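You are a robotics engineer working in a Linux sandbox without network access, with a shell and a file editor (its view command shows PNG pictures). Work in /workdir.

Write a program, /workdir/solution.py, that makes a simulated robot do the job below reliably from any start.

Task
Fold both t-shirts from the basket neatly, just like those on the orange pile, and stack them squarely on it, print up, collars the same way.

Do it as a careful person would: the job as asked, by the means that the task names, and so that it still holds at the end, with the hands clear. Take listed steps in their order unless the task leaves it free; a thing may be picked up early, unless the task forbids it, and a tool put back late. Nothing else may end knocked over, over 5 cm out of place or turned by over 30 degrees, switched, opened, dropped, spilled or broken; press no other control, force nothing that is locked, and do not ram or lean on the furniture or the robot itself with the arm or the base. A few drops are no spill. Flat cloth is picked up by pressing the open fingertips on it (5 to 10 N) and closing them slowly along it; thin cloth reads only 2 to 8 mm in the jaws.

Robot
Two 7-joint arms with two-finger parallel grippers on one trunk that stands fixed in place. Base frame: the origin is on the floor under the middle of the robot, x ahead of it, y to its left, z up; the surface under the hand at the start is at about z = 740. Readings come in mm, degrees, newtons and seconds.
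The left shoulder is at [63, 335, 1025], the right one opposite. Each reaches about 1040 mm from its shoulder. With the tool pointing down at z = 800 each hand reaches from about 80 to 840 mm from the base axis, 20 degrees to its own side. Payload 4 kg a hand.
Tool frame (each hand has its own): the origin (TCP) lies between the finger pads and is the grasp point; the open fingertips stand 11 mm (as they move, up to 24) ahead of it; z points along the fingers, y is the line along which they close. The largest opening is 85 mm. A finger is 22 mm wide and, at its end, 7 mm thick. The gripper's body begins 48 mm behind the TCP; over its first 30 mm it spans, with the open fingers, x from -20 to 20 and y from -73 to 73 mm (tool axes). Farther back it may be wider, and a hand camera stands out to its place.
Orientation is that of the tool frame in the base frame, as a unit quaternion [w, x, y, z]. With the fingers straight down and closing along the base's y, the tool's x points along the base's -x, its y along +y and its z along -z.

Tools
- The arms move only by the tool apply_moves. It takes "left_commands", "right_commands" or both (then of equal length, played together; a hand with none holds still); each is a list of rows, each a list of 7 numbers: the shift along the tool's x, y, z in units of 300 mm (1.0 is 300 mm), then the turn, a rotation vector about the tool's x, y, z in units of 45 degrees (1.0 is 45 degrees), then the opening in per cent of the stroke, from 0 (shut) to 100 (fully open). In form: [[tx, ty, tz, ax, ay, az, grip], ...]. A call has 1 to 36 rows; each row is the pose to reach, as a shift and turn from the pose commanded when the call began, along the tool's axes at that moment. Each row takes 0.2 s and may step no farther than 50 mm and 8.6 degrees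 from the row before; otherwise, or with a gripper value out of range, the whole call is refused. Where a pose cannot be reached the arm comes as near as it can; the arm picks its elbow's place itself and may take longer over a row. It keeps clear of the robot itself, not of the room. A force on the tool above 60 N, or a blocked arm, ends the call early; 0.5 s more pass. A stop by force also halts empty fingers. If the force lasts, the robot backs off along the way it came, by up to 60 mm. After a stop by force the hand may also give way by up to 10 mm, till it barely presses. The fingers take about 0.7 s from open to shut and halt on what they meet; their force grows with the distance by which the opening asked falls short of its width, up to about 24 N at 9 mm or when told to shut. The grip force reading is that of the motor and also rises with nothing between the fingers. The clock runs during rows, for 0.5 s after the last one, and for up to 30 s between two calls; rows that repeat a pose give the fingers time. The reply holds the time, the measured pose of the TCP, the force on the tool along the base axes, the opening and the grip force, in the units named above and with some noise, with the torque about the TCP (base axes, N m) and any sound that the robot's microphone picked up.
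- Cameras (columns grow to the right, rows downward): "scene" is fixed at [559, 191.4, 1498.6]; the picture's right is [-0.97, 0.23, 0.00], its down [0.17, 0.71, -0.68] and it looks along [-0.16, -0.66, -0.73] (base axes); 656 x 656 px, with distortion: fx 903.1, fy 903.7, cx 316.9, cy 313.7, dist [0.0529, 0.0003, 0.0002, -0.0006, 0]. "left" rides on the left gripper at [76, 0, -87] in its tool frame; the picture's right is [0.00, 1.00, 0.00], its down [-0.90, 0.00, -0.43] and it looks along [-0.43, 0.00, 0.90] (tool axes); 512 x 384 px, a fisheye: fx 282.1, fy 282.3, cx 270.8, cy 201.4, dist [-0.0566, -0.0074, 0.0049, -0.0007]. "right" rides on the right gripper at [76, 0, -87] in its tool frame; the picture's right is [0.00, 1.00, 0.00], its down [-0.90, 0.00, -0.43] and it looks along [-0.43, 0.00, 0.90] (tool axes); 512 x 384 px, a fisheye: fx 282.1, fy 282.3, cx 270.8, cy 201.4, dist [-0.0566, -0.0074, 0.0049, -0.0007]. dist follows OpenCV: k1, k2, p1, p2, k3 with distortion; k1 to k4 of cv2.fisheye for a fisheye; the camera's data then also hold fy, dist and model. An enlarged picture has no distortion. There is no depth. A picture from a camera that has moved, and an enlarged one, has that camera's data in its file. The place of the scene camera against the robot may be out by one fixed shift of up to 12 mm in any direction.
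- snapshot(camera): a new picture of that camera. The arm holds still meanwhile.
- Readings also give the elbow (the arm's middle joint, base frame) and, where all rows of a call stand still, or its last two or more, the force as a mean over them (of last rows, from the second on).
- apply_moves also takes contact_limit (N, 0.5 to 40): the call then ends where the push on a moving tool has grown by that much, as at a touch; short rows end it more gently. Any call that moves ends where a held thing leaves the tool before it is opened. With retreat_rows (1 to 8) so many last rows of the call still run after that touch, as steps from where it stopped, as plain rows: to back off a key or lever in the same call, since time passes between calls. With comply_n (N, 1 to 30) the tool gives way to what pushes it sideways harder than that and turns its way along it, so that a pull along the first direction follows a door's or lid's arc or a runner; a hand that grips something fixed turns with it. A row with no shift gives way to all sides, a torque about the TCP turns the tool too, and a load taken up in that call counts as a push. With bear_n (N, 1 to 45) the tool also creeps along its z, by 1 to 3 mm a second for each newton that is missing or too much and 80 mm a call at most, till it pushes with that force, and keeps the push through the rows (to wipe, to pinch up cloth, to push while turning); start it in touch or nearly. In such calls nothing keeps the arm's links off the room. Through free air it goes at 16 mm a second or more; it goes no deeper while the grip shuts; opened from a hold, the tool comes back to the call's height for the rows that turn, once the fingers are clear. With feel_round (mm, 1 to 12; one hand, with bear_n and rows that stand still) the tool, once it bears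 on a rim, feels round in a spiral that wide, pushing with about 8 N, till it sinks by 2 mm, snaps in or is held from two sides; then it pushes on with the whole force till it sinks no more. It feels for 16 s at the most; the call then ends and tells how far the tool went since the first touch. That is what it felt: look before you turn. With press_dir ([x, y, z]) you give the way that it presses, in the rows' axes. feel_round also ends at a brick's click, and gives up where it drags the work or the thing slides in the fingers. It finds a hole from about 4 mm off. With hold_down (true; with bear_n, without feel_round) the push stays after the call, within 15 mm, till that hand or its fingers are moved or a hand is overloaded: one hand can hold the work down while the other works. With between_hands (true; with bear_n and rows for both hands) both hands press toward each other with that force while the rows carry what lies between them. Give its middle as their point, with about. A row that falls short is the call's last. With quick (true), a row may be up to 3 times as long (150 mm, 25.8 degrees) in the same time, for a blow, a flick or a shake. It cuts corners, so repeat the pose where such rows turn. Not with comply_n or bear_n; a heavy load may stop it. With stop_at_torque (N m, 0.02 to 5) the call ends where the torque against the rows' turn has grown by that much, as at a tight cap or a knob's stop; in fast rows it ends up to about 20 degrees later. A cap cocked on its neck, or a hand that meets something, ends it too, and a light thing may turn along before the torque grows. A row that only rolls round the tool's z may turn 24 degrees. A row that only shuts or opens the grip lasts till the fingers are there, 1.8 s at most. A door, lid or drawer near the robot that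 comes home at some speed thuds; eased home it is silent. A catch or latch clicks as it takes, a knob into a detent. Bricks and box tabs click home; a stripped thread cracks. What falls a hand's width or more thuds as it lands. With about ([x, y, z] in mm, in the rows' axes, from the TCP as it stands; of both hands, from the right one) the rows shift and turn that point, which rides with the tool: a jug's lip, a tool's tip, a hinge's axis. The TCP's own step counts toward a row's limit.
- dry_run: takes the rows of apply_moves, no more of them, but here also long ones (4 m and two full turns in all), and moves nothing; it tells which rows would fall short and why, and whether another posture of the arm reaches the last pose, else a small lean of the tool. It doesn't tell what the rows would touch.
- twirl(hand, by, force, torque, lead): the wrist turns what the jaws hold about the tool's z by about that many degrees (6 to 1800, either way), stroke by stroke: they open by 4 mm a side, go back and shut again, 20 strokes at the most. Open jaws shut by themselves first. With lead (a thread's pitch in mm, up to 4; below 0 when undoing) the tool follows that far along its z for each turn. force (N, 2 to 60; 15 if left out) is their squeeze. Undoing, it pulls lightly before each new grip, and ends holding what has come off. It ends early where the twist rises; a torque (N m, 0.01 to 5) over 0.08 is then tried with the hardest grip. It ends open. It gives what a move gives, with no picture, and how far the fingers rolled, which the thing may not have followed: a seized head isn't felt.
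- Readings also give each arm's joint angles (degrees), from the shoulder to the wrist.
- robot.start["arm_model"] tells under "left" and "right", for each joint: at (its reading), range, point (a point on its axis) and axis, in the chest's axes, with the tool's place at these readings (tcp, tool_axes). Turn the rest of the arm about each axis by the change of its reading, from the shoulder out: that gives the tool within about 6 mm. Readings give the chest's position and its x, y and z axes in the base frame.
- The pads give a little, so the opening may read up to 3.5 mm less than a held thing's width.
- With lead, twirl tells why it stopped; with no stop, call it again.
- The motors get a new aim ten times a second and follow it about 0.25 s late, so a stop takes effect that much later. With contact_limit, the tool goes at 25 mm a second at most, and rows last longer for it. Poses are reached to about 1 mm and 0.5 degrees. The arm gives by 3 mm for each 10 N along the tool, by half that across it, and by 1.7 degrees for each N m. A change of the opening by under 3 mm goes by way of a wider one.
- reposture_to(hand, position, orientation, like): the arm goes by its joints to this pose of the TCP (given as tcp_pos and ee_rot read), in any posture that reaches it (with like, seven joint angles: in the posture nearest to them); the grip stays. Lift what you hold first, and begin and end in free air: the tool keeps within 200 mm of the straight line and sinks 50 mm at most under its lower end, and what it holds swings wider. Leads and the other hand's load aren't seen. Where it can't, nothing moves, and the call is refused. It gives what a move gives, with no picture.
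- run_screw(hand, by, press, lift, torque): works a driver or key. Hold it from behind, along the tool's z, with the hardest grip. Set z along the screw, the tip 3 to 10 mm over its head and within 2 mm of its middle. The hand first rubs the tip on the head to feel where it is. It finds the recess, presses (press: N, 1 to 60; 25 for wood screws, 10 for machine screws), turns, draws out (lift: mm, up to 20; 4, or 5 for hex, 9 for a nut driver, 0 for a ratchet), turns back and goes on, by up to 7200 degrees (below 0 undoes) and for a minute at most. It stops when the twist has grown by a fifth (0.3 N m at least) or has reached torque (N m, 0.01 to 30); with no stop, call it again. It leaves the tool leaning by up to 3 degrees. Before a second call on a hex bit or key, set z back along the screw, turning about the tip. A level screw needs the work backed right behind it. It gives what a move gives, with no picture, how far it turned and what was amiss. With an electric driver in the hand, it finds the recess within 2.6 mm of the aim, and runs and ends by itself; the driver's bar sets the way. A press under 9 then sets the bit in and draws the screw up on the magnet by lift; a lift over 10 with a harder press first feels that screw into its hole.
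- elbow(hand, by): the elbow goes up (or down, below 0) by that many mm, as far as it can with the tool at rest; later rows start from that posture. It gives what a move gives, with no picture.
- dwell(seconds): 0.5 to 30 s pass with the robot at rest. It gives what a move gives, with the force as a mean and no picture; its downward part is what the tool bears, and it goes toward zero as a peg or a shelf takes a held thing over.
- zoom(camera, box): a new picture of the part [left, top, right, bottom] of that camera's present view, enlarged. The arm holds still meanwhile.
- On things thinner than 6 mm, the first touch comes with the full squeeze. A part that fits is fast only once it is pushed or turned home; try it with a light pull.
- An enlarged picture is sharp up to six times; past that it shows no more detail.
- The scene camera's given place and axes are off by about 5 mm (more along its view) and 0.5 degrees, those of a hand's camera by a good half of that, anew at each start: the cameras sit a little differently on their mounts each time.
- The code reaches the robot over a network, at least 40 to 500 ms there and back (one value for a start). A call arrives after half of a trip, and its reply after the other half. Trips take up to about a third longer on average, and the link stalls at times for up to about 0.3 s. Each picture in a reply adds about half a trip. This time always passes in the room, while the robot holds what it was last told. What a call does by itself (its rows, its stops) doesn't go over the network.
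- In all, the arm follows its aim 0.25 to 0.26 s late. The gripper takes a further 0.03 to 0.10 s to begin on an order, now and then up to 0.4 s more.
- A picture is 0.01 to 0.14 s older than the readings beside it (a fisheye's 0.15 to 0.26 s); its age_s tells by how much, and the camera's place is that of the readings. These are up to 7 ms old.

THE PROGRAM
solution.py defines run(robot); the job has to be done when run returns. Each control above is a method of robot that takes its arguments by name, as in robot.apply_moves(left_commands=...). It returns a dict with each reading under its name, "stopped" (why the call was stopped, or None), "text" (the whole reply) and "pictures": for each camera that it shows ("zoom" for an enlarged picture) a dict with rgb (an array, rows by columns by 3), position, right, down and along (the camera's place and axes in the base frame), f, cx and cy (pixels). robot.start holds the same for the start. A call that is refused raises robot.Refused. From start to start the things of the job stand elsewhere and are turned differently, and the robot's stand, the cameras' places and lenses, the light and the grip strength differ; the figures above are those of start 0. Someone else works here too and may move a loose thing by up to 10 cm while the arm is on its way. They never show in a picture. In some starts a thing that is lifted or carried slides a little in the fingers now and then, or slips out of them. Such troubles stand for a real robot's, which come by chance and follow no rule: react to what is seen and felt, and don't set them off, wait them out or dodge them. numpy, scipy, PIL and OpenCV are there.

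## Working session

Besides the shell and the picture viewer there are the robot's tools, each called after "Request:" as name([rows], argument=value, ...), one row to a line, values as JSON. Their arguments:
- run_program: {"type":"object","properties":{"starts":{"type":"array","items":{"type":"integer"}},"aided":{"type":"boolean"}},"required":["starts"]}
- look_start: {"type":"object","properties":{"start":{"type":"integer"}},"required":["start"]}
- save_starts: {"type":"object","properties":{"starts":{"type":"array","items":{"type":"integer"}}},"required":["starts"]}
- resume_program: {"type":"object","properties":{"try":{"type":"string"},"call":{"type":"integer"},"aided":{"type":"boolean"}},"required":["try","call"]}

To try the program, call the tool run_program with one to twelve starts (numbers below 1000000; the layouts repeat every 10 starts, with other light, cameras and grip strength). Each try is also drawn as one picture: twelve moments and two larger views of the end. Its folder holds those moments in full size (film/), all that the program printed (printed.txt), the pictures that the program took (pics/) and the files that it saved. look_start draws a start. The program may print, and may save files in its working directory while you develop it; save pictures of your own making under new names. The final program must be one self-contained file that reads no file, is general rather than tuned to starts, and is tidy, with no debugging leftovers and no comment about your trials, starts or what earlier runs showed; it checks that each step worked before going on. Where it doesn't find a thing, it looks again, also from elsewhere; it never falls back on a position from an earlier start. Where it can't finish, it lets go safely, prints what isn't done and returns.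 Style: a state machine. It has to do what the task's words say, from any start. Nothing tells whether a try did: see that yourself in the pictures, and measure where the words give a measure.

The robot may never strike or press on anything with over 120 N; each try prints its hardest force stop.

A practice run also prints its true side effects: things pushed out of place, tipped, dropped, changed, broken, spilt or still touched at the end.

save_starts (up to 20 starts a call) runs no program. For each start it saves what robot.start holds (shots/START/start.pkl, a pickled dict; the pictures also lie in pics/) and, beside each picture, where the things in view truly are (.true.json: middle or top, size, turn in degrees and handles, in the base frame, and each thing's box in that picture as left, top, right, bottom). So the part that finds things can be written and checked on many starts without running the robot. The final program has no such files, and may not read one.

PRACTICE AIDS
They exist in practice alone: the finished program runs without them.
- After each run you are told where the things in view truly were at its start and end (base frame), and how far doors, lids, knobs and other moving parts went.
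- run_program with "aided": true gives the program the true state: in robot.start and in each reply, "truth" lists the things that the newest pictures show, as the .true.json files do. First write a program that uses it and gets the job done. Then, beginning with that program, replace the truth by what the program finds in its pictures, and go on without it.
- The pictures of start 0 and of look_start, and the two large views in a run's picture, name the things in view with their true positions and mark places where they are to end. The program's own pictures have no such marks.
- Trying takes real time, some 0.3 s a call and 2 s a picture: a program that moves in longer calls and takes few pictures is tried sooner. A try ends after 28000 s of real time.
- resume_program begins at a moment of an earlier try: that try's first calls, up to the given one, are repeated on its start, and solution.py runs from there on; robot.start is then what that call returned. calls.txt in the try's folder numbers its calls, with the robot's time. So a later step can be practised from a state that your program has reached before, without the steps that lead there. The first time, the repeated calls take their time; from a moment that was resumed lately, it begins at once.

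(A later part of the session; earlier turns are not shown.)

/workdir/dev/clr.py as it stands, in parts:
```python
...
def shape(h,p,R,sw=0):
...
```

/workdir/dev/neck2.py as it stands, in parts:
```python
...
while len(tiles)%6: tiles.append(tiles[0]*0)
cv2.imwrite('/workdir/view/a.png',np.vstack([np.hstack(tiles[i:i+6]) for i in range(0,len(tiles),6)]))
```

```bash
cd /workdir && cat src/a_motion.py
```

```text
"""Folds the t-shirts from the basket and stacks them on the pile.

Lengths are in mm and angles in degrees, in the base frame. A hand's pose is the row
[x, y, z, yaw, lean_x, lean_y, opening]: the place of the shut fingertips, the heading of
the camera's side of the hand, and the way in which the fingers tilt from straight down.
"""
import contextlib
import itertools
import time  #D
from dataclasses import dataclass
from operator import itemgetter

import cv2
import numpy as np
from scipy import ndimage
from scipy.optimize import least_squares
from scipy.spatial.transform import Rotation

T0 = time.time()  #D
np.set_printoptions(precision=1, suppress=True, linewidth=200, legacy="1.25")  #D
def log(*a): print(__import__("re").sub(r"(\.\d\d)\d+|array|origin=|frame=", r"\1", " ".join(map(str, a))), file=open("log.txt", "a"))  #D
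HANDS = ("left", "right")
SIDE = {"left": 1, "right": -1}
OTHER = {"left": "right", "right": "left"}
SHOULDER = {hand: np.array([60.0, 330.0 * SIDE[hand], 1025.0]) for hand in HANDS}
UPPER_ARM, FOREARM, HAND_LENGTH = 421.0, 314.4, 333.5
TIP = 24.0                      # from the TCP to the shut fingertips
OPEN = 85.0
TABLE = 740.0
REACH = 700.0                   # from a shoulder to its wrist, with the elbow still bent
HOVER = TABLE + 135             # above all that lies on the table
ELBOW_ROOM = 110.0              # from the middle of an elbow to the wall
ELBOW_SWING = 190.0             # how far an elbow swings aside by itself when its wrist is straight
FINE = 4                        # poses checked for each row of a move
UP = np.array([0.0, 0.0, 1.0])

# Balls that cover a hand: their places in the tool's axes, from the shut fingertips, their radii,
# and the share of the opening by which they move along y.
HAND_BALLS = np.array([[0, 1, -12, 12, 0.5], [0, -1, -12, 12, -0.5], [0, 15, -58, 20, 0.45], [0, -15, -58, 20, -0.45],
                       [0, 45, -98, 20, 0.1], [0, -45, -98, 20, -0.1], [0, 0, -100, 42, 0], [0, 0, -150, 46, 0],
                       [0, 0, -210, 46, 0], [0, 0, -270, 46, 0], [0, 0, -333, 52, 0],
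                       [76, 0, -111, 34, 0], [-48, 0, -165, 34, 0]])
LINK_STEPS = np.linspace(0, 1, 6)[:-1]
ELBOW_BALL = len(HAND_BALLS) + len(LINK_STEPS)
BALL_RADII = np.r_[HAND_BALLS[:, 3], np.full(2 * len(LINK_STEPS), 50.0)]


class OutOfReach(Exception):
    """The arms cannot do a step as the shirt lies; nothing has moved."""


class Setback(Exception):
    """A step did not work; the job lets go, looks again and goes on from what it sees."""


# ---------------------------------------------------------------- geometry

def unit(angle):
    return np.array([np.cos(np.radians(angle)), np.sin(np.radians(angle))])


def heading(vector):
    return float(np.degrees(np.arctan2(vector[1], vector[0])))


def wrap(angle, period=360.0):
    return (angle + period / 2) % period - period / 2


def length(vectors):
    return np.linalg.norm(vectors, axis=-1)


def pose(xy, z, yaw, lean=(0, 0), opening=0):
    return np.array([xy[0], xy[1], z, yaw, lean[0], lean[1], opening], float)


def arc(first, last, height, count=6):
    """Poses on a half ellipse from one pose to another, as a flap's edge goes round its fold."""
    turn = np.linspace(0, np.pi, count + 1)[1:, None]
    path = first + (last - first) * turn / np.pi
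    path[:, :2] = first[:2] + (last[:2] - first[:2]) * (1 - np.cos(turn)) / 2
    path[:, 2] += height * np.sin(turn[:, 0])
    return list(path)


@dataclass
class Frame:
    """A place on the table. Its coordinates run across (to the right) and along its heading."""
    origin: np.ndarray
    angle: float

    def axes(self):
        return np.array([unit(self.angle - 90), unit(self.angle)])

    def world(self, points):
        return self.origin + np.asarray(points, float) @ self.axes()

    def local(self, points):
        return (np.asarray(points, float) - self.origin) @ self.axes().T

    def way(self, across, along):
        return np.array([across, along], float) @ self.axes()


# ---------------------------------------------------------------- arm model

def tool_axes(poses):
    poses = np.atleast_2d(poses)
    zero = np.zeros(len(poses))
    lean = Rotation.from_rotvec(np.c_[poses[:, 5], -poses[:, 4], zero], degrees=True)
    yaw = Rotation.from_rotvec(np.c_[zero, zero, poses[:, 3]], degrees=True)
    return (lean * yaw).as_matrix() * [1, -1, -1]


def arm_shape(hand, poses):
    """Ball centres, shoulder-to-wrist distance and joint angles, with the elbow on top."""
    poses = np.atleast_2d(poses)
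    axes, shoulder = tool_axes(poses), SHOULDER[hand]
    wrist = poses[:, :3] - HAND_LENGTH * axes[:, :, 2]
    reach = length(wrist - shoulder)
    out = (wrist - shoulder) / reach[:, None]
    level = np.cross(UP, out)
    level /= length(level)[:, None]
    along = np.minimum((reach**2 + UPPER_ARM**2 - FOREARM**2) / (2 * reach), UPPER_ARM)
    upper = along[:, None] * out + np.sqrt(UPPER_ARM**2 - along**2)[:, None] * np.cross(out, level)
    fore = wrist - shoulder - upper
    spread = HAND_BALLS[:, :3] + HAND_BALLS[:, 4:] * [0, 1, 0] * poses[:, 6, None, None]
    balls = np.concatenate([
        poses[:, None, :3] + spread @ axes.transpose(0, 2, 1),
        shoulder + LINK_STEPS[:, None] * upper[:, None],
        shoulder + upper[:, None] + LINK_STEPS[:, None] * fore[:, None]], axis=1)

    ahead = np.cross(level, UP)
    fore /= length(fore)[:, None]
    seen = np.stack([np.cross(level, fore), level, fore], axis=1) @ (axes * [-1, -1, 1])
    sign = np.where(seen[:, 0, 2] < 0, -1, 1)
    lift = np.arctan2((upper * ahead).sum(1), upper[:, 2])
    bend = np.arctan2((fore * ahead).sum(1), fore[:, 2]) % (2 * np.pi) - lift
    joints = np.degrees(np.c_[
        -SIDE[hand] * np.arctan2(out[:, 1], out[:, 0]), lift, 0 * lift, bend,
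        SIDE[hand] * np.arctan2(sign * seen[:, 1, 2], sign * seen[:, 0, 2]),
        sign * np.arccos(np.clip(seen[:, 2, 2], -1, 1)),
        SIDE[hand] * np.arctan2(sign * seen[:, 2, 1], -sign * seen[:, 2, 0])])
    return balls, reach, joints


def strain(paths, room):
    """By how much each pose of the paths comes too near a limit, the room or the other arm."""
    excess, shapes = [], []
    for hand, path in paths.items():
        balls, reach, joints = arm_shape(hand, path)
        shapes.append(balls)
        excess += [(reach - REACH) / 2, (295 - reach) / 2, np.abs(joints[:, 5]) - 106,
                   (10 - (room.gap(balls) - BALL_RADII).min(1)) / 4,
                   (room.wall() + ELBOW_ROOM + 25 - balls[:, ELBOW_BALL, 1]) / 4,
                   (TABLE + 15 - (balls[:, 4:, 2] - BALL_RADII[4:]).min(1)) / 4]
    if len(shapes) == 2:
        gaps = length(shapes[0][:, :, None] - shapes[1][:, None]) - BALL_RADII - BALL_RADII[:, None]
        excess.append((60 - gaps.min((1, 2))) / 5)
    return np.maximum(excess, 0).ravel()


def wrist_bend(joints):
    """How far the wrist is bent in the plane of the arm; near zero, the elbow swings aside."""
    return joints[:, 5] * np.cos(np.radians(joints[:, 4]))


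def swing_risk(hand, path, room):
    """Grows for each pose as the wrist straightens with the elbow near the wall."""
    balls, _, joints = arm_shape(hand, path)
    nearness = 1 - (balls[:, ELBOW_BALL, 1] - room.wall() - ELBOW_ROOM) / ELBOW_SWING
    return np.maximum(nearness, 0) * np.maximum(20 - wrist_bend(joints), 0) / 6


def ease(paths, room, first="free"):
    """Leans the hands as little as the arms need. Gives the paths and a cost.

    The first pose may be "free", "fixed", or "level": with both fingertips kept on the table.
    """
    def leaned(change):
        result = {hand: np.array(path) for hand, path in paths.items()}
        for path, extra in zip(result.values(), change):
            path[:, 4:6] += extra
        return result

    def residuals(flat):
        change = flat.reshape(shape)
        trial = leaned(change)
        tilts = [(extra[0] @ unit(path[0, 3] - 90) / 3, path[0, 4:6] @ unit(path[0, 3]) / 12)
                 for path, extra in zip(trial.values(), change) if first == "level"]
        risks = [swing_risk(hand, path, room) for hand, path in trial.items()]
        return np.r_[flat / 40, np.diff(change, axis=1).ravel() / 15, np.ravel(tilts), np.ravel(risks),
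                     change[:, 0].ravel() * 5 * (first == "fixed"), strain(trial, room)]

    shape = len(paths), max(map(len, paths.values())), 2
    found = least_squares(residuals, np.zeros(np.prod(shape)), x_scale=10, max_nfev=25, ftol=1e-3)
    return leaned(found.x.reshape(shape)), found.cost


def fit_paths(paths, room):
    """Eases paths that begin with a pinch, with the best side for each camera. Gives them and their strain."""
    choices = []
    for flips in itertools.product((0, 180), repeat=len(paths)):
        turned = {hand: np.array(path) + [0, 0, 0, flip, 0, 0, 0] for (hand, path), flip in zip(paths.items(), flips)}
        eased, cost = ease(turned, room, "level")
        for hand, path in eased.items():
            joints = arm_shape(hand, path)[2]
            roll = np.abs(np.unwrap(wrap(joints[:, 6] + joints[:, 4] * np.cos(np.radians(joints[:, 5]))), period=360)).max()
            cost += roll / 200 + (max(0, roll - 135) / 8)**2 + (min(0, wrist_bend(joints)[0] - 5) / 8)**2
        choices.append((cost, eased))
    best = min(choices, key=itemgetter(0))[1]
    return best, strain(best, room).max()


# ---------------------------------------------------------------- moving

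@dataclass
class Grip:
    """Where jaws close on cloth: one finger stays on the spot, the other comes from the heading `out`.

    The hand tilts by `dip`, so that this finger scrapes along the table while the first stands on the cloth.
    """
    spot: np.ndarray
    out: float
    width: float = 38.0
    floor: float = TABLE
    push: float = 8.0
    lean: tuple = (0, 0)
    dip: float = 1.5

    def shut(self, rise=0.0):
        return pose(self.spot, self.floor + rise, self.out + 90, self.lean - self.dip * unit(self.out))

    def opened(self):
        return self.stance(self.shut(), self.width, self.floor)

    def stance(self, shut, opening, z):
        """The pose, turned like `shut`, in which the lowest corner of the open fingers is at z."""
        axes = tool_axes(shut)[0]
        drawn_back = 56.8 - np.sqrt(57**2 - (opening / 2 - 5.1)**2)
        place = np.r_[self.spot + unit(self.out) * opening / 2, z] + drawn_back * axes[:, 2]
        place[2] += abs(axes[2, 1]) * (opening / 2 + 7) + abs(axes[2, 0]) * 9
        return np.r_[place, shut[3:6], opening]


class Arms:
    """The two arms, with the pose that each was last told to take."""

    def __init__(self, robot, room):
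        self.robot, self.room = robot, room
        self.reply = robot.start
        self.aim = {hand: self.measured(hand, 0.0, min(self.opening(hand), OPEN)) for hand in HANDS}

    def opening(self, hand):
        return self.reply[hand + "_opening"]

    def force(self, hand):
        return np.array(self.reply[hand + "_ft_force"], float)

    def holds(self, hand):
        return self.aim[hand][6] == 0 and self.opening(hand) > 0.75

    def measured(self, hand, near_yaw, opening):
        w, x, y, z = self.reply[hand + "_ee_rot"]
        axes = Rotation.from_quat([x, y, z, w]).as_matrix()
        fingers = axes[:, 2]
        lean = unit(heading(fingers)) * np.degrees(np.arctan2(length(fingers[:2]), -fingers[2]))
        yaw = heading(Rotation.from_rotvec([-lean[1], lean[0], 0], degrees=True).apply(axes[:, 0]))
        tip = np.array(self.reply[hand + "_tcp_pos"], float) + TIP * fingers
        return pose(tip, tip[2], near_yaw + wrap(yaw - near_yaw), lean, opening)

    def follow(self, paths, step=40.0, **options):
        """Moves the hands together through their lists of poses."""
        keys = {hand: np.vstack([self.aim[hand], path]) for hand, path in paths.items()}
        counts = 1
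        for key in keys.values():
            key[0, 3] = key[1, 3] + wrap(key[0, 3] - key[1, 3])
            change = np.diff(key, axis=0)
            counts = np.maximum(counts, np.ceil(np.maximum(length(change[:, :3]) / step, length(change[:, 3:6]) / 7)))
        marks = np.r_[0, np.cumsum(counts)]
        times = np.arange(FINE * marks[-1] + 1) / FINE
        fine = {hand: np.array([np.interp(times, marks, column) for column in key.T]).T for hand, key in keys.items()}
        done = 0
        while done < len(times) - 1:
            end = done + min(self.free_way(hand, path[done:done + 35 * FINE + 1]) for hand, path in fine.items())
            if end == done:
                raise Setback("there is no room for an elbow")
            rows = [*range(done + FINE - done % FINE, end, FINE), end]
            self.play({hand: path[rows] for hand, path in fine.items()}, options)
            done = len(times) if self.reply["stopped"] else end

    def elbow_track(self, hand, path):
        """Where the elbow goes as the arm follows a path with the least motion of its joints."""
        model, track = self.robot.start["arm_model"][hand], []
        turns = np.radians(np.subtract(self.reply[hand + "_joint angles"], model["at"]))
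        for goal, goal_axes in zip(path, tool_axes(path)):
            points = np.vstack([model["point"], model["tcp"]]) + self.robot.start["chest position"]
            axes = np.vstack([model["axis"], model["tool_axes"]])
            for joint, angle in enumerate(turns):
                turn = Rotation.from_rotvec(angle * axes[joint]).as_matrix().T
                points[joint:], axes[joint:] = points[joint] + (points[joint:] - points[joint]) @ turn, axes[joint:] @ turn
            error = np.r_[(goal[:3] - TIP * goal_axes[:, 2] - points[7]) / 1000, Rotation.from_matrix(goal_axes @ axes[7:]).as_rotvec()]
            effects = np.c_[np.cross(axes[:7], points[7] - points[:7]) / 1000, axes[:7]]
            change = effects @ np.linalg.solve(effects.T @ effects + 2e-4 * np.eye(6), error)
            track.append(points[3] + change[:3] @ np.cross(axes[:3], points[3] - points[:3]))
            turns += change
        return np.array(track)

    def free_way(self, hand, path):
        """The last pose of a path that is reached before the elbow swings to the wall. Raises the elbow if that helps."""
        def last_free():
            now, track = self.reply[hand + "_elbow"][1], self.elbow_track(hand, path)[:, 1]
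            return np.r_[now + 1.2 * (track - track[0]) < min(self.room.wall() + ELBOW_ROOM, now - 2), True].argmax() - 1

        if self.room.basket is None or last_free() == len(path) - 1:
            return len(path) - 1
        if self.reply[hand + "_elbow"][1] < arm_shape(hand, path[0])[0][0, ELBOW_BALL, 1] - 20:
            before, t0 = self.reply[hand + "_elbow"], self.reply["time_s"]  #D
            self.reply = self.robot.elbow(hand=hand, by=200)
            log("  elbow up", hand, before, self.reply[hand + "_elbow"], arm_shape(hand, path[0])[0][0, ELBOW_BALL], self.room.wall(), self.reply[hand + "_joint angles"])  #D
        return last_free()

    def play(self, paths, options):
        commands = {}
        for hand, path in paths.items():
            begin, axes = tool_axes(self.aim[hand])[0], tool_axes(path)
            shifts = (path[:, :3] - TIP * axes[:, :, 2] - self.aim[hand][:3] + TIP * begin[:, 2]) @ begin
            turns = Rotation.from_matrix(begin.T @ axes).as_rotvec(degrees=True)
            commands[hand + "_commands"] = np.c_[shifts / 300, turns / 45, np.clip(path[:, 6] / 0.85, 0, 100)].tolist()
        t, t0, elb = time.time(), self.reply["time_s"], {h: self.elbow_track(h, np.repeat(p, 2, 0))[-1] for h, p in paths.items()}  #D
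        self.reply = self.robot.apply_moves(**commands, **options)
        cut_short = self.reply["stopped"] or "short by" in self.reply["text"]
        note = ""  #D
        for hand, path in paths.items():
            goal, force = path[-1], self.force(hand)
            reached = self.measured(hand, goal[3], goal[6])
            note += f" | {hand[0]} {reached[:6]} err {reached[:3] - goal[:3]} o {self.opening(hand)} F {force} E {np.round(self.reply[hand + '_elbow'])} d{self.reply[hand + '_elbow'][1] - elb[hand][1]:.0f}"  #D
            pressing = length(force) > 3
            if pressing:
                fingers = tool_axes(reached)[0, :, 2]
                reached[:3] -= 0.15 * (force + fingers * (force @ fingers))
            last_step = goal - (path[-2] if len(path) > 1 else self.aim[hand])
            settled = length(last_step[:3]) < 15 and length(wrap(last_step[3:6])) < 2 and not pressing
            self.aim[hand] = goal + (1.0 if cut_short else 0.6 * settled) * (reached - goal)
        log(f"  {self.reply['time_s']:.1f}: {len(path)} rows {self.reply['time_s'] - t0:.1f}s/{time.time() - t:.0f}", self.reply["stopped"] or "", note, *[l for l in self.reply["text"].split("\n") if not l.startswith(("left_", "right_", "chest", "time_s")) and "allow a turn" not in l])  #D
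        if cut_short and "contact_limit" not in options:
            if max(length(self.aim[hand][:3] - path[-1, :3]) for hand, path in paths.items()) > 8:
                raise Setback("a move fell short")

    def travel(self, goals):
        """Takes empty hands through free air, each with its elbow on top."""
        for hand in 2 * sorted(goals, key=lambda hand: length(goals[hand][:3] - SHOULDER[hand])):
            goal = goals[hand]
            if length(goal[:3] - self.aim[hand][:3]) + length(wrap(goal[3:6] - self.aim[hand][3:6])) < 4:
                continue
            axes = tool_axes(goal)[0]
            x, y, z, w = Rotation.from_matrix(axes).as_quat().tolist()
            t, t0 = time.time(), self.reply["time_s"]  #D
            try:
                self.reply = self.robot.reposture_to(hand=hand, position=(goal[:3] - TIP * axes[:, 2]).tolist(),
                                                     orientation=[w, x, y, z], like=arm_shape(hand, goal)[2][0].tolist())
            except self.robot.Refused as refusal:  #D
                log("  refused", hand, goal, refusal)  #D
                continue  #D
            except self.robot.Refused:
                continue
            reached = self.measured(hand, goal[3], self.aim[hand][6])
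            log(f"  {self.reply['time_s']:.1f}: travel {self.reply['time_s'] - t0:.1f}s/{time.time() - t:.0f}", hand, goal, arm_shape(hand, goal)[2][0].round(), self.reply[hand + "_joint angles"], self.reply["stopped"] or "")  #D
            self.aim[hand] = reached if self.reply["stopped"] else np.r_[goal[:6], reached[6]]
            if self.reply["stopped"]:
                raise Setback("an arm was stopped on its way")
        refused = {hand: [goal] for hand, goal in goals.items() if length(goal[:3] - self.aim[hand][:3]) > 4}
        if refused:
            self.follow(refused)

    def pinch(self, grips, paths):
        """Presses the open fingertips down, closes them slowly and checks that each has cloth."""
        def stances(share, heights):
            return {hand: [grip.stance(paths[hand][0], part * grip.width, floor[hand] + z) for part, z in zip(share, heights)]
                    for hand, grip in grips.items()}

        floor = {hand: grip.floor for hand, grip in grips.items()}
        self.travel({hand: path[0] for hand, path in stances([1], [HOVER - TABLE]).items()})
        self.follow(stances([1] * 3, [120, 90, 66]))
        above = stances([1], [8])
        self.follow(above, contact_limit=15)
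        if any(self.aim[hand][2] > above[hand][0][2] + 12 for hand in grips):
            raise Setback("something is in the way of the fingers")
        for heights in ([4, 0, 0], [0, 0], [0, 0]):
            self.follow(stances([1] * 3, heights), step=8)
            pushes = {hand: self.force(hand)[2] for hand in grips}
            floor = {hand: floor[hand] + 0.3 * (pushes[hand] - grip.push) for hand, grip in grips.items()}
            if all(pushes[hand] > grip.push - 2.5 for hand, grip in grips.items()):
                break
        self.follow(stances([*np.linspace(1, 0, 7), 0, 0], [0] * 7 + [3, 10]))
        self.check_hold(grips)

    def check_hold(self, hands):
        if not all(self.holds(hand) for hand in hands):
            raise Setback("a hand has no cloth")

    def release(self, ways, width, brush=0.0):
        """Opens the finger on the side `way` of each hand, so that the cloth falls flat; the other brushes its edge over."""
        paths = {}
        for hand, way in ways.items():
            here, axes = self.aim[hand], tool_axes(self.aim[hand])[0]
            aside = axes[:, 1] * np.sign(axes[:2, 1] @ way)
            steps = [(0, 0, 0, 0), (0.2, 0, 0, 0), (0.55, 0, 0, 0), (1, 0, 0, 0), (1, 3, 0.5, 0), (1, 6, 1, 0),
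                     (1, 20, 1, 20), (1, 20, 1, 60), (1, 20, 1, 99)]
            moves = np.array([np.r_[aside * width / 2, 0, 0, 0, width], np.r_[-axes[:, 2], 0, 0, 0, 0],
                              pose(brush * way, 0, 0), pose((0, 0), 1, 0)])
            paths[hand] = here + steps @ moves
            paths[hand][-1][6] = OPEN
        self.follow({hand: path[1:] for hand, path in ease(paths, self.room, "fixed")[0].items()})
```

```bash
cd /workdir && cat src/b_vision.py
```

```text
# ---------------------------------------------------------------- seeing

CELL = 2.0                      # side of a cell of the maps of the table
MAP_CORNER = np.array([100.0, -700.0])
MAP = MAP_CORNER + CELL * np.indices((560, 700)).transpose(1, 2, 0)


def disc(radius):
    size = 2 * round(radius / CELL) + 1
    return cv2.getStructuringElement(cv2.MORPH_ELLIPSE, (size, size))


def opened(mask, radius):
    return cv2.morphologyEx(mask.astype(np.uint8), cv2.MORPH_OPEN, disc(radius)) > 0


def filled(mask, radius):
    return ndimage.binary_fill_holes(cv2.morphologyEx(mask.astype(np.uint8), cv2.MORPH_CLOSE, disc(radius)))


def box_distance(points, size):
    """Signed distance from a rectangle about the origin."""
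    over = np.abs(points) - np.asarray(size) / 2
    return length(np.maximum(over, 0)) + np.minimum(over.max(-1), 0)


def project(picture, points):
    """Pixels of points in a hand camera's picture, and which of them it shows past the fingers."""
    rays = np.asarray(points, float) - picture["position"]
    depth = np.maximum(rays @ picture["along"], 1e-3)
    x, y = rays @ picture["right"] / depth, rays @ picture["down"] / depth
    radius = np.hypot(x, y) + 1e-9
    scale = 1.0
    if picture.get("model") == "fisheye":
        angle = np.arctan(radius)
        scale = angle * np.polyval([*picture["dist"][::-1], 1], angle**2) / radius
    pixels = np.stack([picture["cx"] + picture["f"] * x * scale,
                       picture["cy"] + picture.get("fy", picture["f"]) * y * scale], -1)
    fingers = (y > 0.58) | (y > 0.11) & (np.abs(x) > 0.25) & (np.abs(x) < 0.25 + 2.2 * y)
    inside = ((pixels > 1) & (pixels < np.array(picture["rgb"].shape[1::-1]) - 2)).all(-1)
    return pixels, inside & ~fingers & (radius < 1.7)


class Region:
    """A patch of a map. Calling it gives the signed distance of points from its outline."""

    def __init__(self, mask):
        self.mask = mask.astype(bool)
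        inside = cv2.distanceTransform(self.mask.astype(np.uint8), cv2.DIST_L2, cv2.DIST_MASK_PRECISE)
        outside = cv2.distanceTransform((~self.mask).astype(np.uint8), cv2.DIST_L2, cv2.DIST_MASK_PRECISE)
        self.field = CELL * np.where(self.mask, 0.5 - inside, outside - 0.5)
        self.points = MAP_CORNER + CELL * np.argwhere(self.mask)
        self.area, self.centre = len(self.points) * CELL**2, self.points.mean(0)
        contours = cv2.findContours(self.mask.astype(np.uint8), cv2.RETR_EXTERNAL, cv2.CHAIN_APPROX_NONE)[0]
        self.outline = MAP_CORNER + CELL * max(contours, key=len)[:, 0, ::-1]

    def __call__(self, points):
        cells = (np.asarray(points, float) - MAP_CORNER) / CELL
        return ndimage.map_coordinates(self.field, cells.reshape(-1, 2).T, order=1, mode="nearest").reshape(cells.shape[:-1])

    def edge_near(self, point, way, limit=20.0):
        """Where the outline crosses the line through the point, if that is within the limit."""
        steps = np.arange(-limit, limit + 1)
        outside = self(point + steps[:, None] * way) > 0
        return point + steps[outside.argmax()] * way if outside.any() else point

    def pointing(self, tip):
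        """The heading in which the patch sticks out at a point of its outline."""
        return heading(tip - self.points[length(self.points - tip) < 55].mean(0))

    def tips(self, extra_cost):
        """Points of the outline, well apart from each other, the most pointed first."""
        points, found = self.outline[::2], []
        cover = np.array([np.sum(length(self.points[::3] - point) < 50) for point in points]) * 3 * CELL**2 / (np.pi * 50**2)
        for point in points[np.argsort(cover + extra_cost(points))]:
            if all(length(point - other) > 50 for other in found):
                found.append(point)
        return found


class View:
    """Pictures as one map of the level z, with their cloth told from the rest by colour."""

    def __init__(self, pictures, z):
        points = np.dstack([MAP, np.full(MAP.shape[:2], z)])
        colour, self.camera = np.ones(points.shape), np.full(points.shape, 1e5)
        for picture in pictures:
            pixels, seen = project(picture, points)
            smooth = cv2.GaussianBlur(np.asarray(picture["rgb"], np.float32), (0, 0), 0.6) + 1
            rgb = cv2.remap(smooth, pixels.astype(np.float32), None, cv2.INTER_LINEAR, borderMode=cv2.BORDER_REPLICATE)
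            plain = seen & (rgb[..., 0] < 1.2 * rgb[..., 1]) & (rgb.min(-1) > 40)
            nearer = seen & (length(points - picture["position"]) < length(points - self.camera))
            if plain.any():
                colour[nearer], self.camera[nearer] = rgb[nearer] / np.median(rgb[plain], axis=0), picture["position"]
        self.rgb = colour * 140  #D
        self.seen = self.camera[..., 2] < 1e5
        red, green, blue = np.moveaxis(colour, -1, 0)
        self.light = (red + green + blue) / 3
        self.warmth = (red - blue) / (red + blue)
        reddish = self.seen & ((red - green) / (red + green) > 0.15) & (self.light > 0.12)
        cloth = opened(reddish, 4)
        self.logos = []         # the middles of the gaps in the cloth that have a blue core
        for gap in patches(opened(filled(cloth, 18) & ~cloth, 8), 3500):
            warmth = self.warmth[gap.mask]
            core = gap.points[warmth < min(np.percentile(warmth, 20), np.median(warmth) - 0.08)]
            if gap.area < 11000 and len(core) > 30:
                self.logos.append(np.median(core, axis=0))
                cloth |= gap.mask
        self.filled = filled(cloth, 6)

    def cloths(self, allowed=True):
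        """The patches of orange cloth, largest first."""
        return [region for region in patches(self.filled & allowed, 6000) if np.median(self.warmth[region.mask]) > 0.3]


def patches(mask, least_area):
    _, labels, stats, _ = cv2.connectedComponentsWithStats(mask.astype(np.uint8))
    areas = stats[:, cv2.CC_STAT_AREA] * CELL**2
    return [Region(labels == label) for label in np.argsort(-areas) if label and areas[label] > least_area]


def fit_box(outline, near_angle):
    """The frame and size of the rectangle that fits an outline, headed nearest to near_angle."""
    centre, _, angle = cv2.minAreaRect(outline.astype(np.float32))
    first = Frame(np.array(centre), near_angle + wrap(angle - near_angle, 90))
    found = least_squares(lambda v: box_distance(Frame(v[:2], v[2]).local(outline), v[3:]),
                          [*first.origin, first.angle, *np.ptp(first.local(outline), axis=0) - 6], loss="cauchy", f_scale=4).x
    return Frame(found[:2], found[2]), found[3:]


def find_folded(view, region):
    """Frame, size and logo of a folded shirt that lies print up: the logo is nearer to the fold."""
    for logo in view.logos:
        if region(logo) < 0 and 26000 < region.area < 64000 and length(region.centre - logo) > 12:
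            return (*fit_box(region.outline, heading(region.centre - logo)), logo)
    return None


# ---------------------------------------------------------------- the shirt

def edge_of(corners):
    """Points round an anticlockwise polygon, as rows of their place and their outward normal."""
    rows = []
    for first, last in zip(corners, np.roll(corners, -1, axis=0)):
        count = max(1, round(length(last - first) / 8))
        rows += [[*first + (last - first) * (k + 0.5) / count, *unit(heading(last - first) - 90)] for k in range(count)]
    return np.array(rows)


# The flat shirt, across and along from the middle of its hem.
SHIRT_LENGTH, HALF_WIDTH = 430.0, 160.0
CREASE = 84.0                   # from the shirt's middle to each long fold
RIGHT_HALF = np.array([(HALF_WIDTH, 0), (HALF_WIDTH, 254), (197, 244), (240, 324), (140, 384), (55, SHIRT_LENGTH), (25, 420)])
LEFT_HALF = RIGHT_HALF[::-1] * [-1, 1]
SLEEVE_TOP, SLEEVE_NORMAL = np.array([187.0, 357.0]), np.array([0.51, 0.86])
FLAT = edge_of(np.vstack([RIGHT_HALF, LEFT_HALF]))
ONE_SIDE_FOLDED = edge_of(np.vstack([(CREASE, 0), (CREASE, 414), RIGHT_HALF[-2:], LEFT_HALF]))
HEM, SHOULDERS = FLAT[FLAT[:, 1] < 1], FLAT[FLAT[:, 1] > 345]
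BODY = FLAT[np.abs(FLAT[:, 0]) <= HALF_WIDTH]
SLEEVES = [FLAT[side * FLAT[:, 0] > HALF_WIDTH + 12] for side in (1, -1)]
BOTH_SIDES_FOLDED = edge_of(np.vstack([(CREASE, 0), (CREASE, 414), RIGHT_HALF[-2:], LEFT_HALF[:2], (-CREASE, 414), (-CREASE, 0)]))
HEM_END, COLLAR_END = BOTH_SIDES_FOLDED[BOTH_SIDES_FOLDED[:, 1] < 80], BOTH_SIDES_FOLDED[BOTH_SIDES_FOLDED[:, 1] > 370]


@dataclass
class Hold:
    """An edge of the shirt that lies in the open: its two places to pinch, each a point and the way it faces."""
    places: list
    along: float                # from the hem to the pinches
    tail: float                 # from the hem to the edge that then hangs lowest
    print_up: bool


class Sighting:
    """The shirt on the table as one look shows it; `unknown` maps where it cannot be made out."""

    def __init__(self, view, region, unknown):
        self.view, self.region = view, region
        self.unknown = Region(unknown)
        self.outline = region.outline[self.unknown(region.outline) > 5]

    def share(self, frame, edge, tolerance=8):
        """How much of an edge, laid out in the frame, runs along the outline. What is hidden counts in part."""
        points, within = frame.world(edge[:, :2]), frame.world(edge[:, :2] - 15 * edge[:, 2:])
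        found = (np.abs(self.region(points)) < tolerance) & (self.region(within) < 0)
        return np.where(self.unknown(points) < 4, 0.5, found).mean(-1)

    def refine(self, frame, edge):
        def misfit(values):
            points = Frame(values[:2], values[2]).world(edge[:, :2])
            return np.where(self.unknown(frame.world(edge[:, :2])) < 4, 0, self.region(points))

        for scale in (10, 3):
            found = least_squares(misfit, [*frame.origin, frame.angle], loss="cauchy", f_scale=scale, max_nfev=30).x
            frame = Frame(found[:2], found[2])
        return frame

    def match(self, edge):
        """The frame in which an edge runs best along the outline."""
        anchor, spots, rough = edge[np.abs(edge[:, 0]).argmin(), :2], self.outline[::3, None], []
        for angle in range(0, 360, 4):
            origins = spots - Frame(0, angle).way(*anchor)
            shares = self.share(Frame(origins, angle), edge[::2], 11)
            rough.append((shares.max(), Frame(origins[shares.argmax(), 0], angle)))
        frames = [self.refine(frame, edge) for _, frame in sorted(rough, key=lambda entry: -entry[0])[:8]]
        return max(frames, key=lambda frame: self.share(frame, edge, 6))

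    def shows_print(self, point, radius):
        """Whether ink shows near a point: pale within the outline, or blue or white at its rim."""
        view, region = self.view, self.region
        pale = (region.field < -8) & (view.warmth < 0.7 * np.median(view.warmth[region.mask]))
        blue = (region.field < 45) & (view.warmth < -0.2)
        white = (region.field < 25) & (view.light > 1.5 * np.median(view.light[region.mask]))
        return ((pale | blue | white) & ~self.unknown.mask & (length(MAP - point) < radius)).sum() * CELL**2 > 200

    def hem(self):
        """The frame of a straight edge as long as the hem, with no cloth beyond its ends, if there is one."""
        frames = []
        for angle in range(0, 360, 2):
            across, along = Frame(0, angle).local(self.region.outline).T
            rim, deeper = along < along.min() + 25, along < along.min() + 70
            if 278 < np.ptp(across[rim]) < 337 and np.ptp(across[deeper]) < max(np.ptp(across[rim]), 300) + 19:
                frames.append(Frame(Frame(0, angle).way(across[rim].min() + np.ptp(across[rim]) / 2, np.median(along[rim])), angle))
        return max((frame for frame in frames if self.share(frame, HEM, 11) > 0.86), key=lambda frame: self.share(frame, HEM, 4), default=None)

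    def hold_by_hem(self, frame):
        outline = self.region.outline
        corners = [outline[length(frame.local(outline) - [side * (HALF_WIDTH + 40), -40]).argmin()] for side in (1, -1)]
        return Hold([(corner, self.region.pointing(corner)) for corner in corners], 20, SHIRT_LENGTH,
                    self.shows_print(frame.world([0, 190]), 65))

    def hold_by_shoulders(self, frame):
        ways = {side: frame.way(*SLEEVE_NORMAL * [side, 1]) for side in (1, -1)}
        return Hold([(self.region.edge_near(frame.world([side * 172, 365]), way, 30), heading(way)) for side, way in ways.items()],
                    346, 0, self.shows_print(frame.world([0, 320]), 55))

    def ends(self):
        """The two points of the outline that are farthest apart, rather on the far left and near right."""
        hull = cv2.convexHull(self.outline.astype(np.float32))[:, 0].astype(float)
        gaps = length(hull[:, None] - hull) + 0.08 * (hull[:, None] - hull) @ unit(45)
        return hull[list(np.unravel_index(gaps.argmax(), gaps.shape))]


# ---------------------------------------------------------------- the room

BASKET_SIZE, RIM = np.array([280.0, 500.0]), TABLE + 50
FOLDED_SIZE, FOLDED_HEIGHT = np.array([180.0, 212.0]), 21.0
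LOGO_PLACE = np.array([0.0, -33.0])     # from the middle of a folded shirt


class Room:
    """Where the table's near edge, the basket and the pile were last seen."""

    def __init__(self):
        self.edge = self.basket = self.pile = self.logo = None
        self.pile_top = TABLE + 2 * FOLDED_HEIGHT

    def see_basket(self, pictures):
        """Finds the rim as a rectangle of thin bright lines: round the cloth, or near its last place."""
        view = View(pictures, RIM)
        bare = cv2.erode((view.seen & ~view.filled).astype(np.uint8), disc(8))
        width, long = np.round((BASKET_SIZE - 6) / CELL / 2).astype(int)
        if self.basket is None:
            cover = ndimage.uniform_filter(view.filled.astype(float), (2 * long, 2 * width))
            likely = cover > 0.7 * cover.max()
        else:
            likely = length(MAP - self.basket.origin) < 130
        layers, found = np.dstack([np.log(view.light), bare, likely]).astype(np.float32), []
        for angle in range(-16, 17, 2):
            turn = cv2.getRotationMatrix2D((150, 220), -angle, 1)
            light, usable, allowed = cv2.split(cv2.warpAffine(layers, turn, bare.shape[::-1]))
            score = 0
            for axis, half, run in ((1, width, long), (0, long, width)):
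                ridge = -ndimage.gaussian_filter(light, 1.6, order=(2 - 2 * axis, 2 * axis), truncate=6)
                lines = ndimage.uniform_filter1d(usable * np.clip(ridge / 0.012, 0, 1), 2 * run - 16, 1 - axis)
                lines = ndimage.gaussian_filter1d(lines, 1.2, axis)
                score = score + allowed * (np.roll(lines, half, axis) + np.roll(lines, -half, axis))
            row, column = np.unravel_index(score.argmax(), score.shape)
            cell = cv2.invertAffineTransform(turn) @ [column, row, 1]
            found.append((score.max(), Frame(MAP_CORNER + CELL * cell[::-1], angle)))
        score, frame = max(found, key=itemgetter(0))
        log("  basket", round(score, 2), frame)  #D
        if score > 1.1:
            self.basket = frame

    def see_edge(self, pictures):
        """Finds the wooden border before the mat, beside the basket."""
        view = View(pictures, TABLE)
        strip = np.abs(MAP[0, :, 1] - self.lane()) < 70
        warmth = np.median(np.where(view.seen & ~view.filled, view.warmth, 0)[:, strip], axis=1)
        x = MAP[:, 0, 0]
        nearest = min(self.basket.origin[0] - BASKET_SIZE[1] / 2, self.pile.origin[0] - FOLDED_SIZE[1] / 2)
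        border = x[(warmth - np.roll(warmth, -8) > 0.04) & (x < nearest + 60) & (x > nearest - 130)]
        self.edge = border.max() if len(border) else nearest

    def see_pile(self, pictures):
        """Tells whether the pile is in view: where it was, by its logo, or elsewhere, by its outline."""
        view = View(pictures, self.pile_top)
        if self.pile is not None and any(length(logo - self.logo) < 10 for logo in view.logos):
            return True
        found = [find_folded(view, region) for region in view.cloths(self.from_basket(MAP) > 0)]
        found = [entry for entry in found if entry and np.all(np.abs(entry[1] - FOLDED_SIZE - 10) < 30)]
        if self.pile is not None:
            found = sorted((entry for entry in found if length(entry[0].origin - self.pile.origin) < 160),
                           key=lambda entry: length(entry[0].origin - self.pile.origin))
        log("  pile", found)  #D
        if found:
            self.pile, _, self.logo = found[0]
        return bool(found)

    def see_pile_grown(self, pictures):
        """Tells whether the shirt last laid on the pile lies square on it, print over print."""
        view = View(pictures, self.pile_top + FOLDED_HEIGHT)
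        for region, logo in itertools.product(view.cloths(), view.logos):
            overhang = box_distance(self.pile.local(region.outline), FOLDED_SIZE).max()
            if region(logo) < 0: log("  top", self.pile.local(logo) - LOGO_PLACE, overhang, self.pile.local(region.outline).min(0), self.pile.local(region.outline).max(0))  #D
            if region(logo) < 0 and length(self.pile.local(logo) - LOGO_PLACE) < 30 and overhang < 32:
                self.logo = logo
                return True
        return False

    def from_basket(self, points):
        return box_distance(self.basket.local(points), BASKET_SIZE)

    def from_pile(self, points):
        return box_distance(self.pile.local(points), FOLDED_SIZE + 12)

    def clearance(self, points):
        """How far points are from the basket, the pile and the ends of the free table."""
        x, y = points[..., 0], points[..., 1]
        return np.minimum.reduce([self.from_basket(points), self.from_pile(points), x - self.edge,
                                  self.edge + 720 - x, 560 - y, y - self.wall() - 120])

    def gap(self, points):
        """How far points in space are from the basket's sides, the pile and a margin before the wall."""
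        xy, z = points[..., :2], points[..., 2]
        gaps = [xy[..., 1] - self.wall() - 20]
        for beside, above in ((np.abs(self.from_basket(xy) + 4) - 4, z - RIM), (self.from_pile(xy), z - self.pile_top)):
            gaps.append(box_distance(np.maximum(np.stack([beside, above], -1) + 500, 0), (1000, 1000)))
        return np.minimum.reduce(gaps)

    def wall(self):
        return self.basket.origin[1] - BASKET_SIZE[0] / 2 - 20

    def lane(self):
        """The y of the middle of the free lane between the basket and the pile."""
        return (self.basket.origin[1] + BASKET_SIZE[0] / 2 + self.pile.origin[1] - FOLDED_SIZE[0] / 2) / 2

    def hidden(self, view, bulge=0.0):
        """Maps where the shirt on the table cannot be told from the pile or what is in the basket."""
        foot, height = view.camera[..., :2], view.camera[..., 2:]
        result = ~view.seen
        for level, distance, margin in ((TABLE, self.from_pile, 6), (self.pile_top + bulge, self.from_pile, 10),
                                        (TABLE, self.from_basket, -8), (RIM + 30, self.from_basket, -8)):
            result |= distance(foot + (MAP - foot) * (height - level) / (height - TABLE)) < margin
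        return result

    def places(self, needs, handles, angles):
        """For each heading the best frame on the free table, with its cost; best first.

        needs: rows of across, along, wanted clearance and the shortfall that is just tolerable.
        handles: the hand and the point for each pinch that is to follow.
        """
        origins = MAP[::5, ::5].reshape(-1, 2)
        origins = origins[self.clearance(origins) > 0]
        needs, found = np.array(needs, float), []
        middle = [*needs[:, :2].mean(0), 0, 10]
        needs = np.vstack([middle + share * (needs - middle) for share in (0.3, 0.65, 1)])
        for angle in angles:
            axes = Frame(0, angle).axes()
            shortfall = np.maximum(needs[:, 2] - self.clearance(origins[:, None] + needs[:, :2] @ axes), 0)
            cost = ((shortfall / needs[:, 3])**2).sum(1)
            for hand, point in handles:
                reach = length(origins + np.array(point) @ axes - SHOULDER[hand][:2])
                cost += (np.maximum(reach - 700, 0) / 138)**6 + (np.maximum(340 - reach, 0) / 25)**2 + reach / 2000
            found.append((cost.min(), Frame(origins[cost.argmin()], angle)))
        return sorted(found, key=itemgetter(0))

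def sketch(name, si, lie=None, marks=(), text=""):  #D
    im = (si.view.rgb * np.where(si.unknown.mask, .5, 1)[..., None])[..., ::-1].clip(0, 255).astype("u1").copy()  #D
    px = lambda p: tuple(int(round(v)) for v in ((np.asarray(p) - MAP_CORNER) / CELL)[::-1])  #D
    for p in ([] if lie is None else lie.world(FLAT[:, :2])): cv2.circle(im, px(p), 0, (0, 255, 0), -1)  #D
    for p in marks: cv2.circle(im, px(p), 3, (0, 0, 255), 1)  #D
    im = im[30:460, 70:640].copy(); cv2.putText(im, text, (4, 424), 0, .5, (0, 255, 255))  #D
    if name: cv2.imwrite(name, im)  #D
    return im  #D
```

```bash
cd /workdir && grep -n "snapshot" runs/028_start67/calls.txt | awk '$0' | sed -n '1,400p' | awk '{print}' | grep -E " (7[5-9][0-9]|8[0-4][0-9])\.[0-9]" | cut -c1-120; ls runs/028_start67/pics | grep -E "^3[3-6]" | tr '\n' ' '
```

```text
274:274 750.2 s snapshot
276:276 753.8 s snapshot
278:278 757.4 s snapshot
288:288 812.9 s snapshot
289:289 813.5 s snapshot
293:293 824.6 s snapshot
295:295 829.0 s snapshot
297:297 832.6 s snapshot
299:299 836.1 s snapshot
302:302 843.4 s snapshot
304:304 848.2 s snapshot
334_left.json 334_left.png 335_right.json 335_right.png 339_left.json 339_left.png 341_right.json 341_right.png 343_right.json 343_right.png 346_left.json 346_left.png 349_left.json 349_left.png 351_left.json 351_left.png 364_left.json 364_left.png 366_right.json 366_right.png 368_right.json 368_right.png 
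```

```bash
cd /workdir && ls runs/028_start67/pics/*.png | sed 's/.*\///' | awk -F_ '$1>=300 && $1<=352' | tr '\n' ' '; python3 - <<'E'
import cv2,numpy as np,glob
fs=sorted(glob.glob('runs/028_start67/pics/*.png'))
fs=[f for f in fs if 300<=int(f.split('/')[-1][:3])<=352]
ims=[]
for f in fs:
    im=cv2.imread(f)
    if im.shape[:2]!=(384,512): continue
    cv2.putText(im,f.split('/')[-1],(5,20),0,.6,(0,255,255),2); ims.append(im)
ims=ims[-12:]
while len(ims)%4: ims.append(ims[0]*0)
cv2.imwrite('view/a.png',np.vstack([np.hstack(ims[i:i+4]) for i in range(0,len(ims),4)]))
E
```

```text
301_right.png 303_left.png 317_left.png 319_right.png 321_right.png 323_left.png 334_left.png 335_right.png 339_left.png 341_right.png 343_right.png 346_left.png 349_left.png 351_left.png 
```

View /workdir/view/a.png

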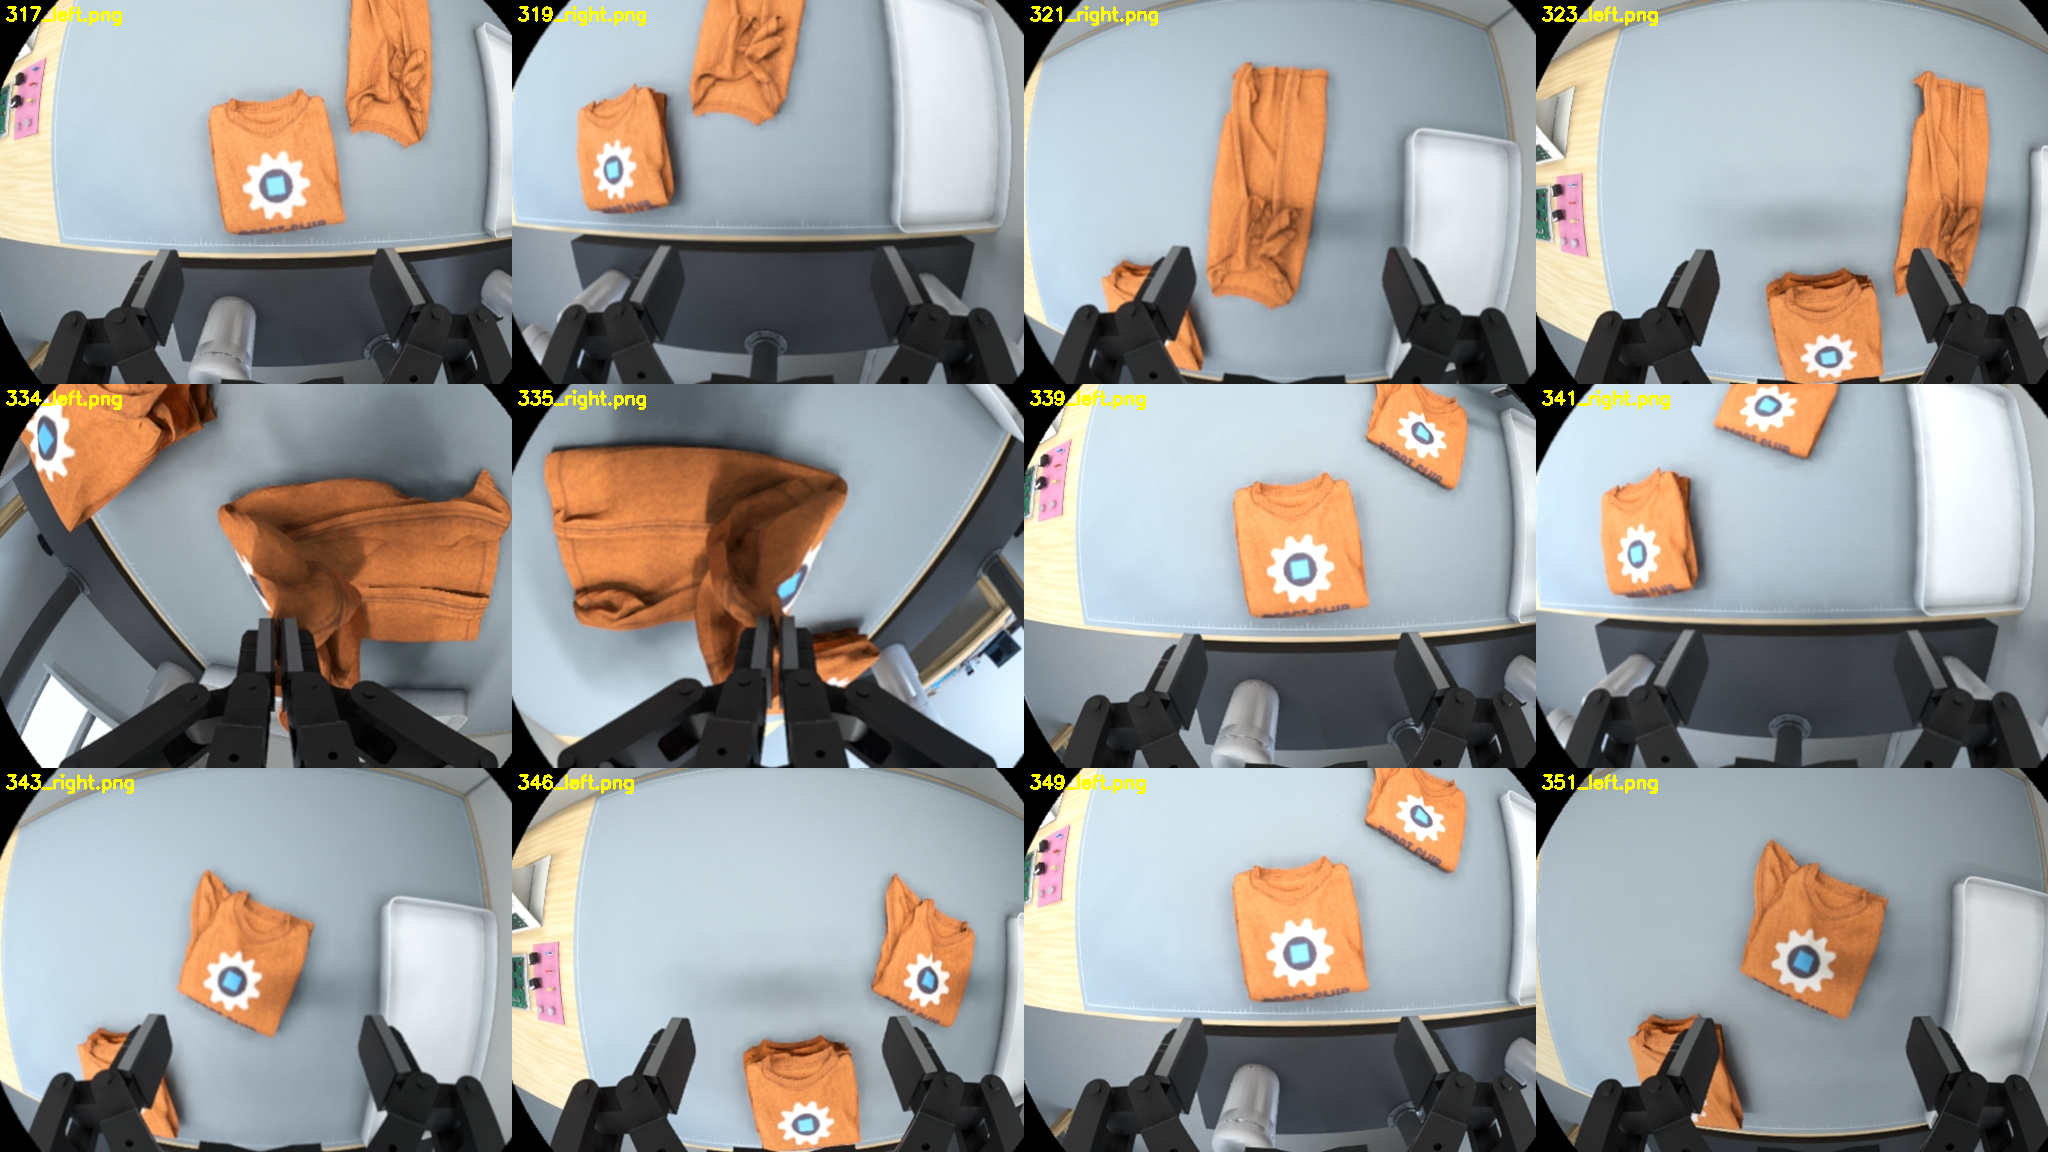

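```bash
cd /workdir && ls runs/028_start61/film; python3 - <<'E'
import cv2,numpy as np,glob
ims=[]
for s in (61,62,63,64,69):
    im=cv2.imread(f'runs/028_start{s}/film.png'); print(im.shape)
E
```

```text
00_0s.png
01_32s.png
02_75s.png
03_101s.png
04_133s.png
05_195s.png
06_241s.png
07_343s.png
08_435s.png
09_539s.png
10_746s.png
11_825s.png
(1000, 1280, 3)
(1000, 1280, 3)
(1000, 1280, 3)
(1000, 1280, 3)
(1000, 1280, 3)
```

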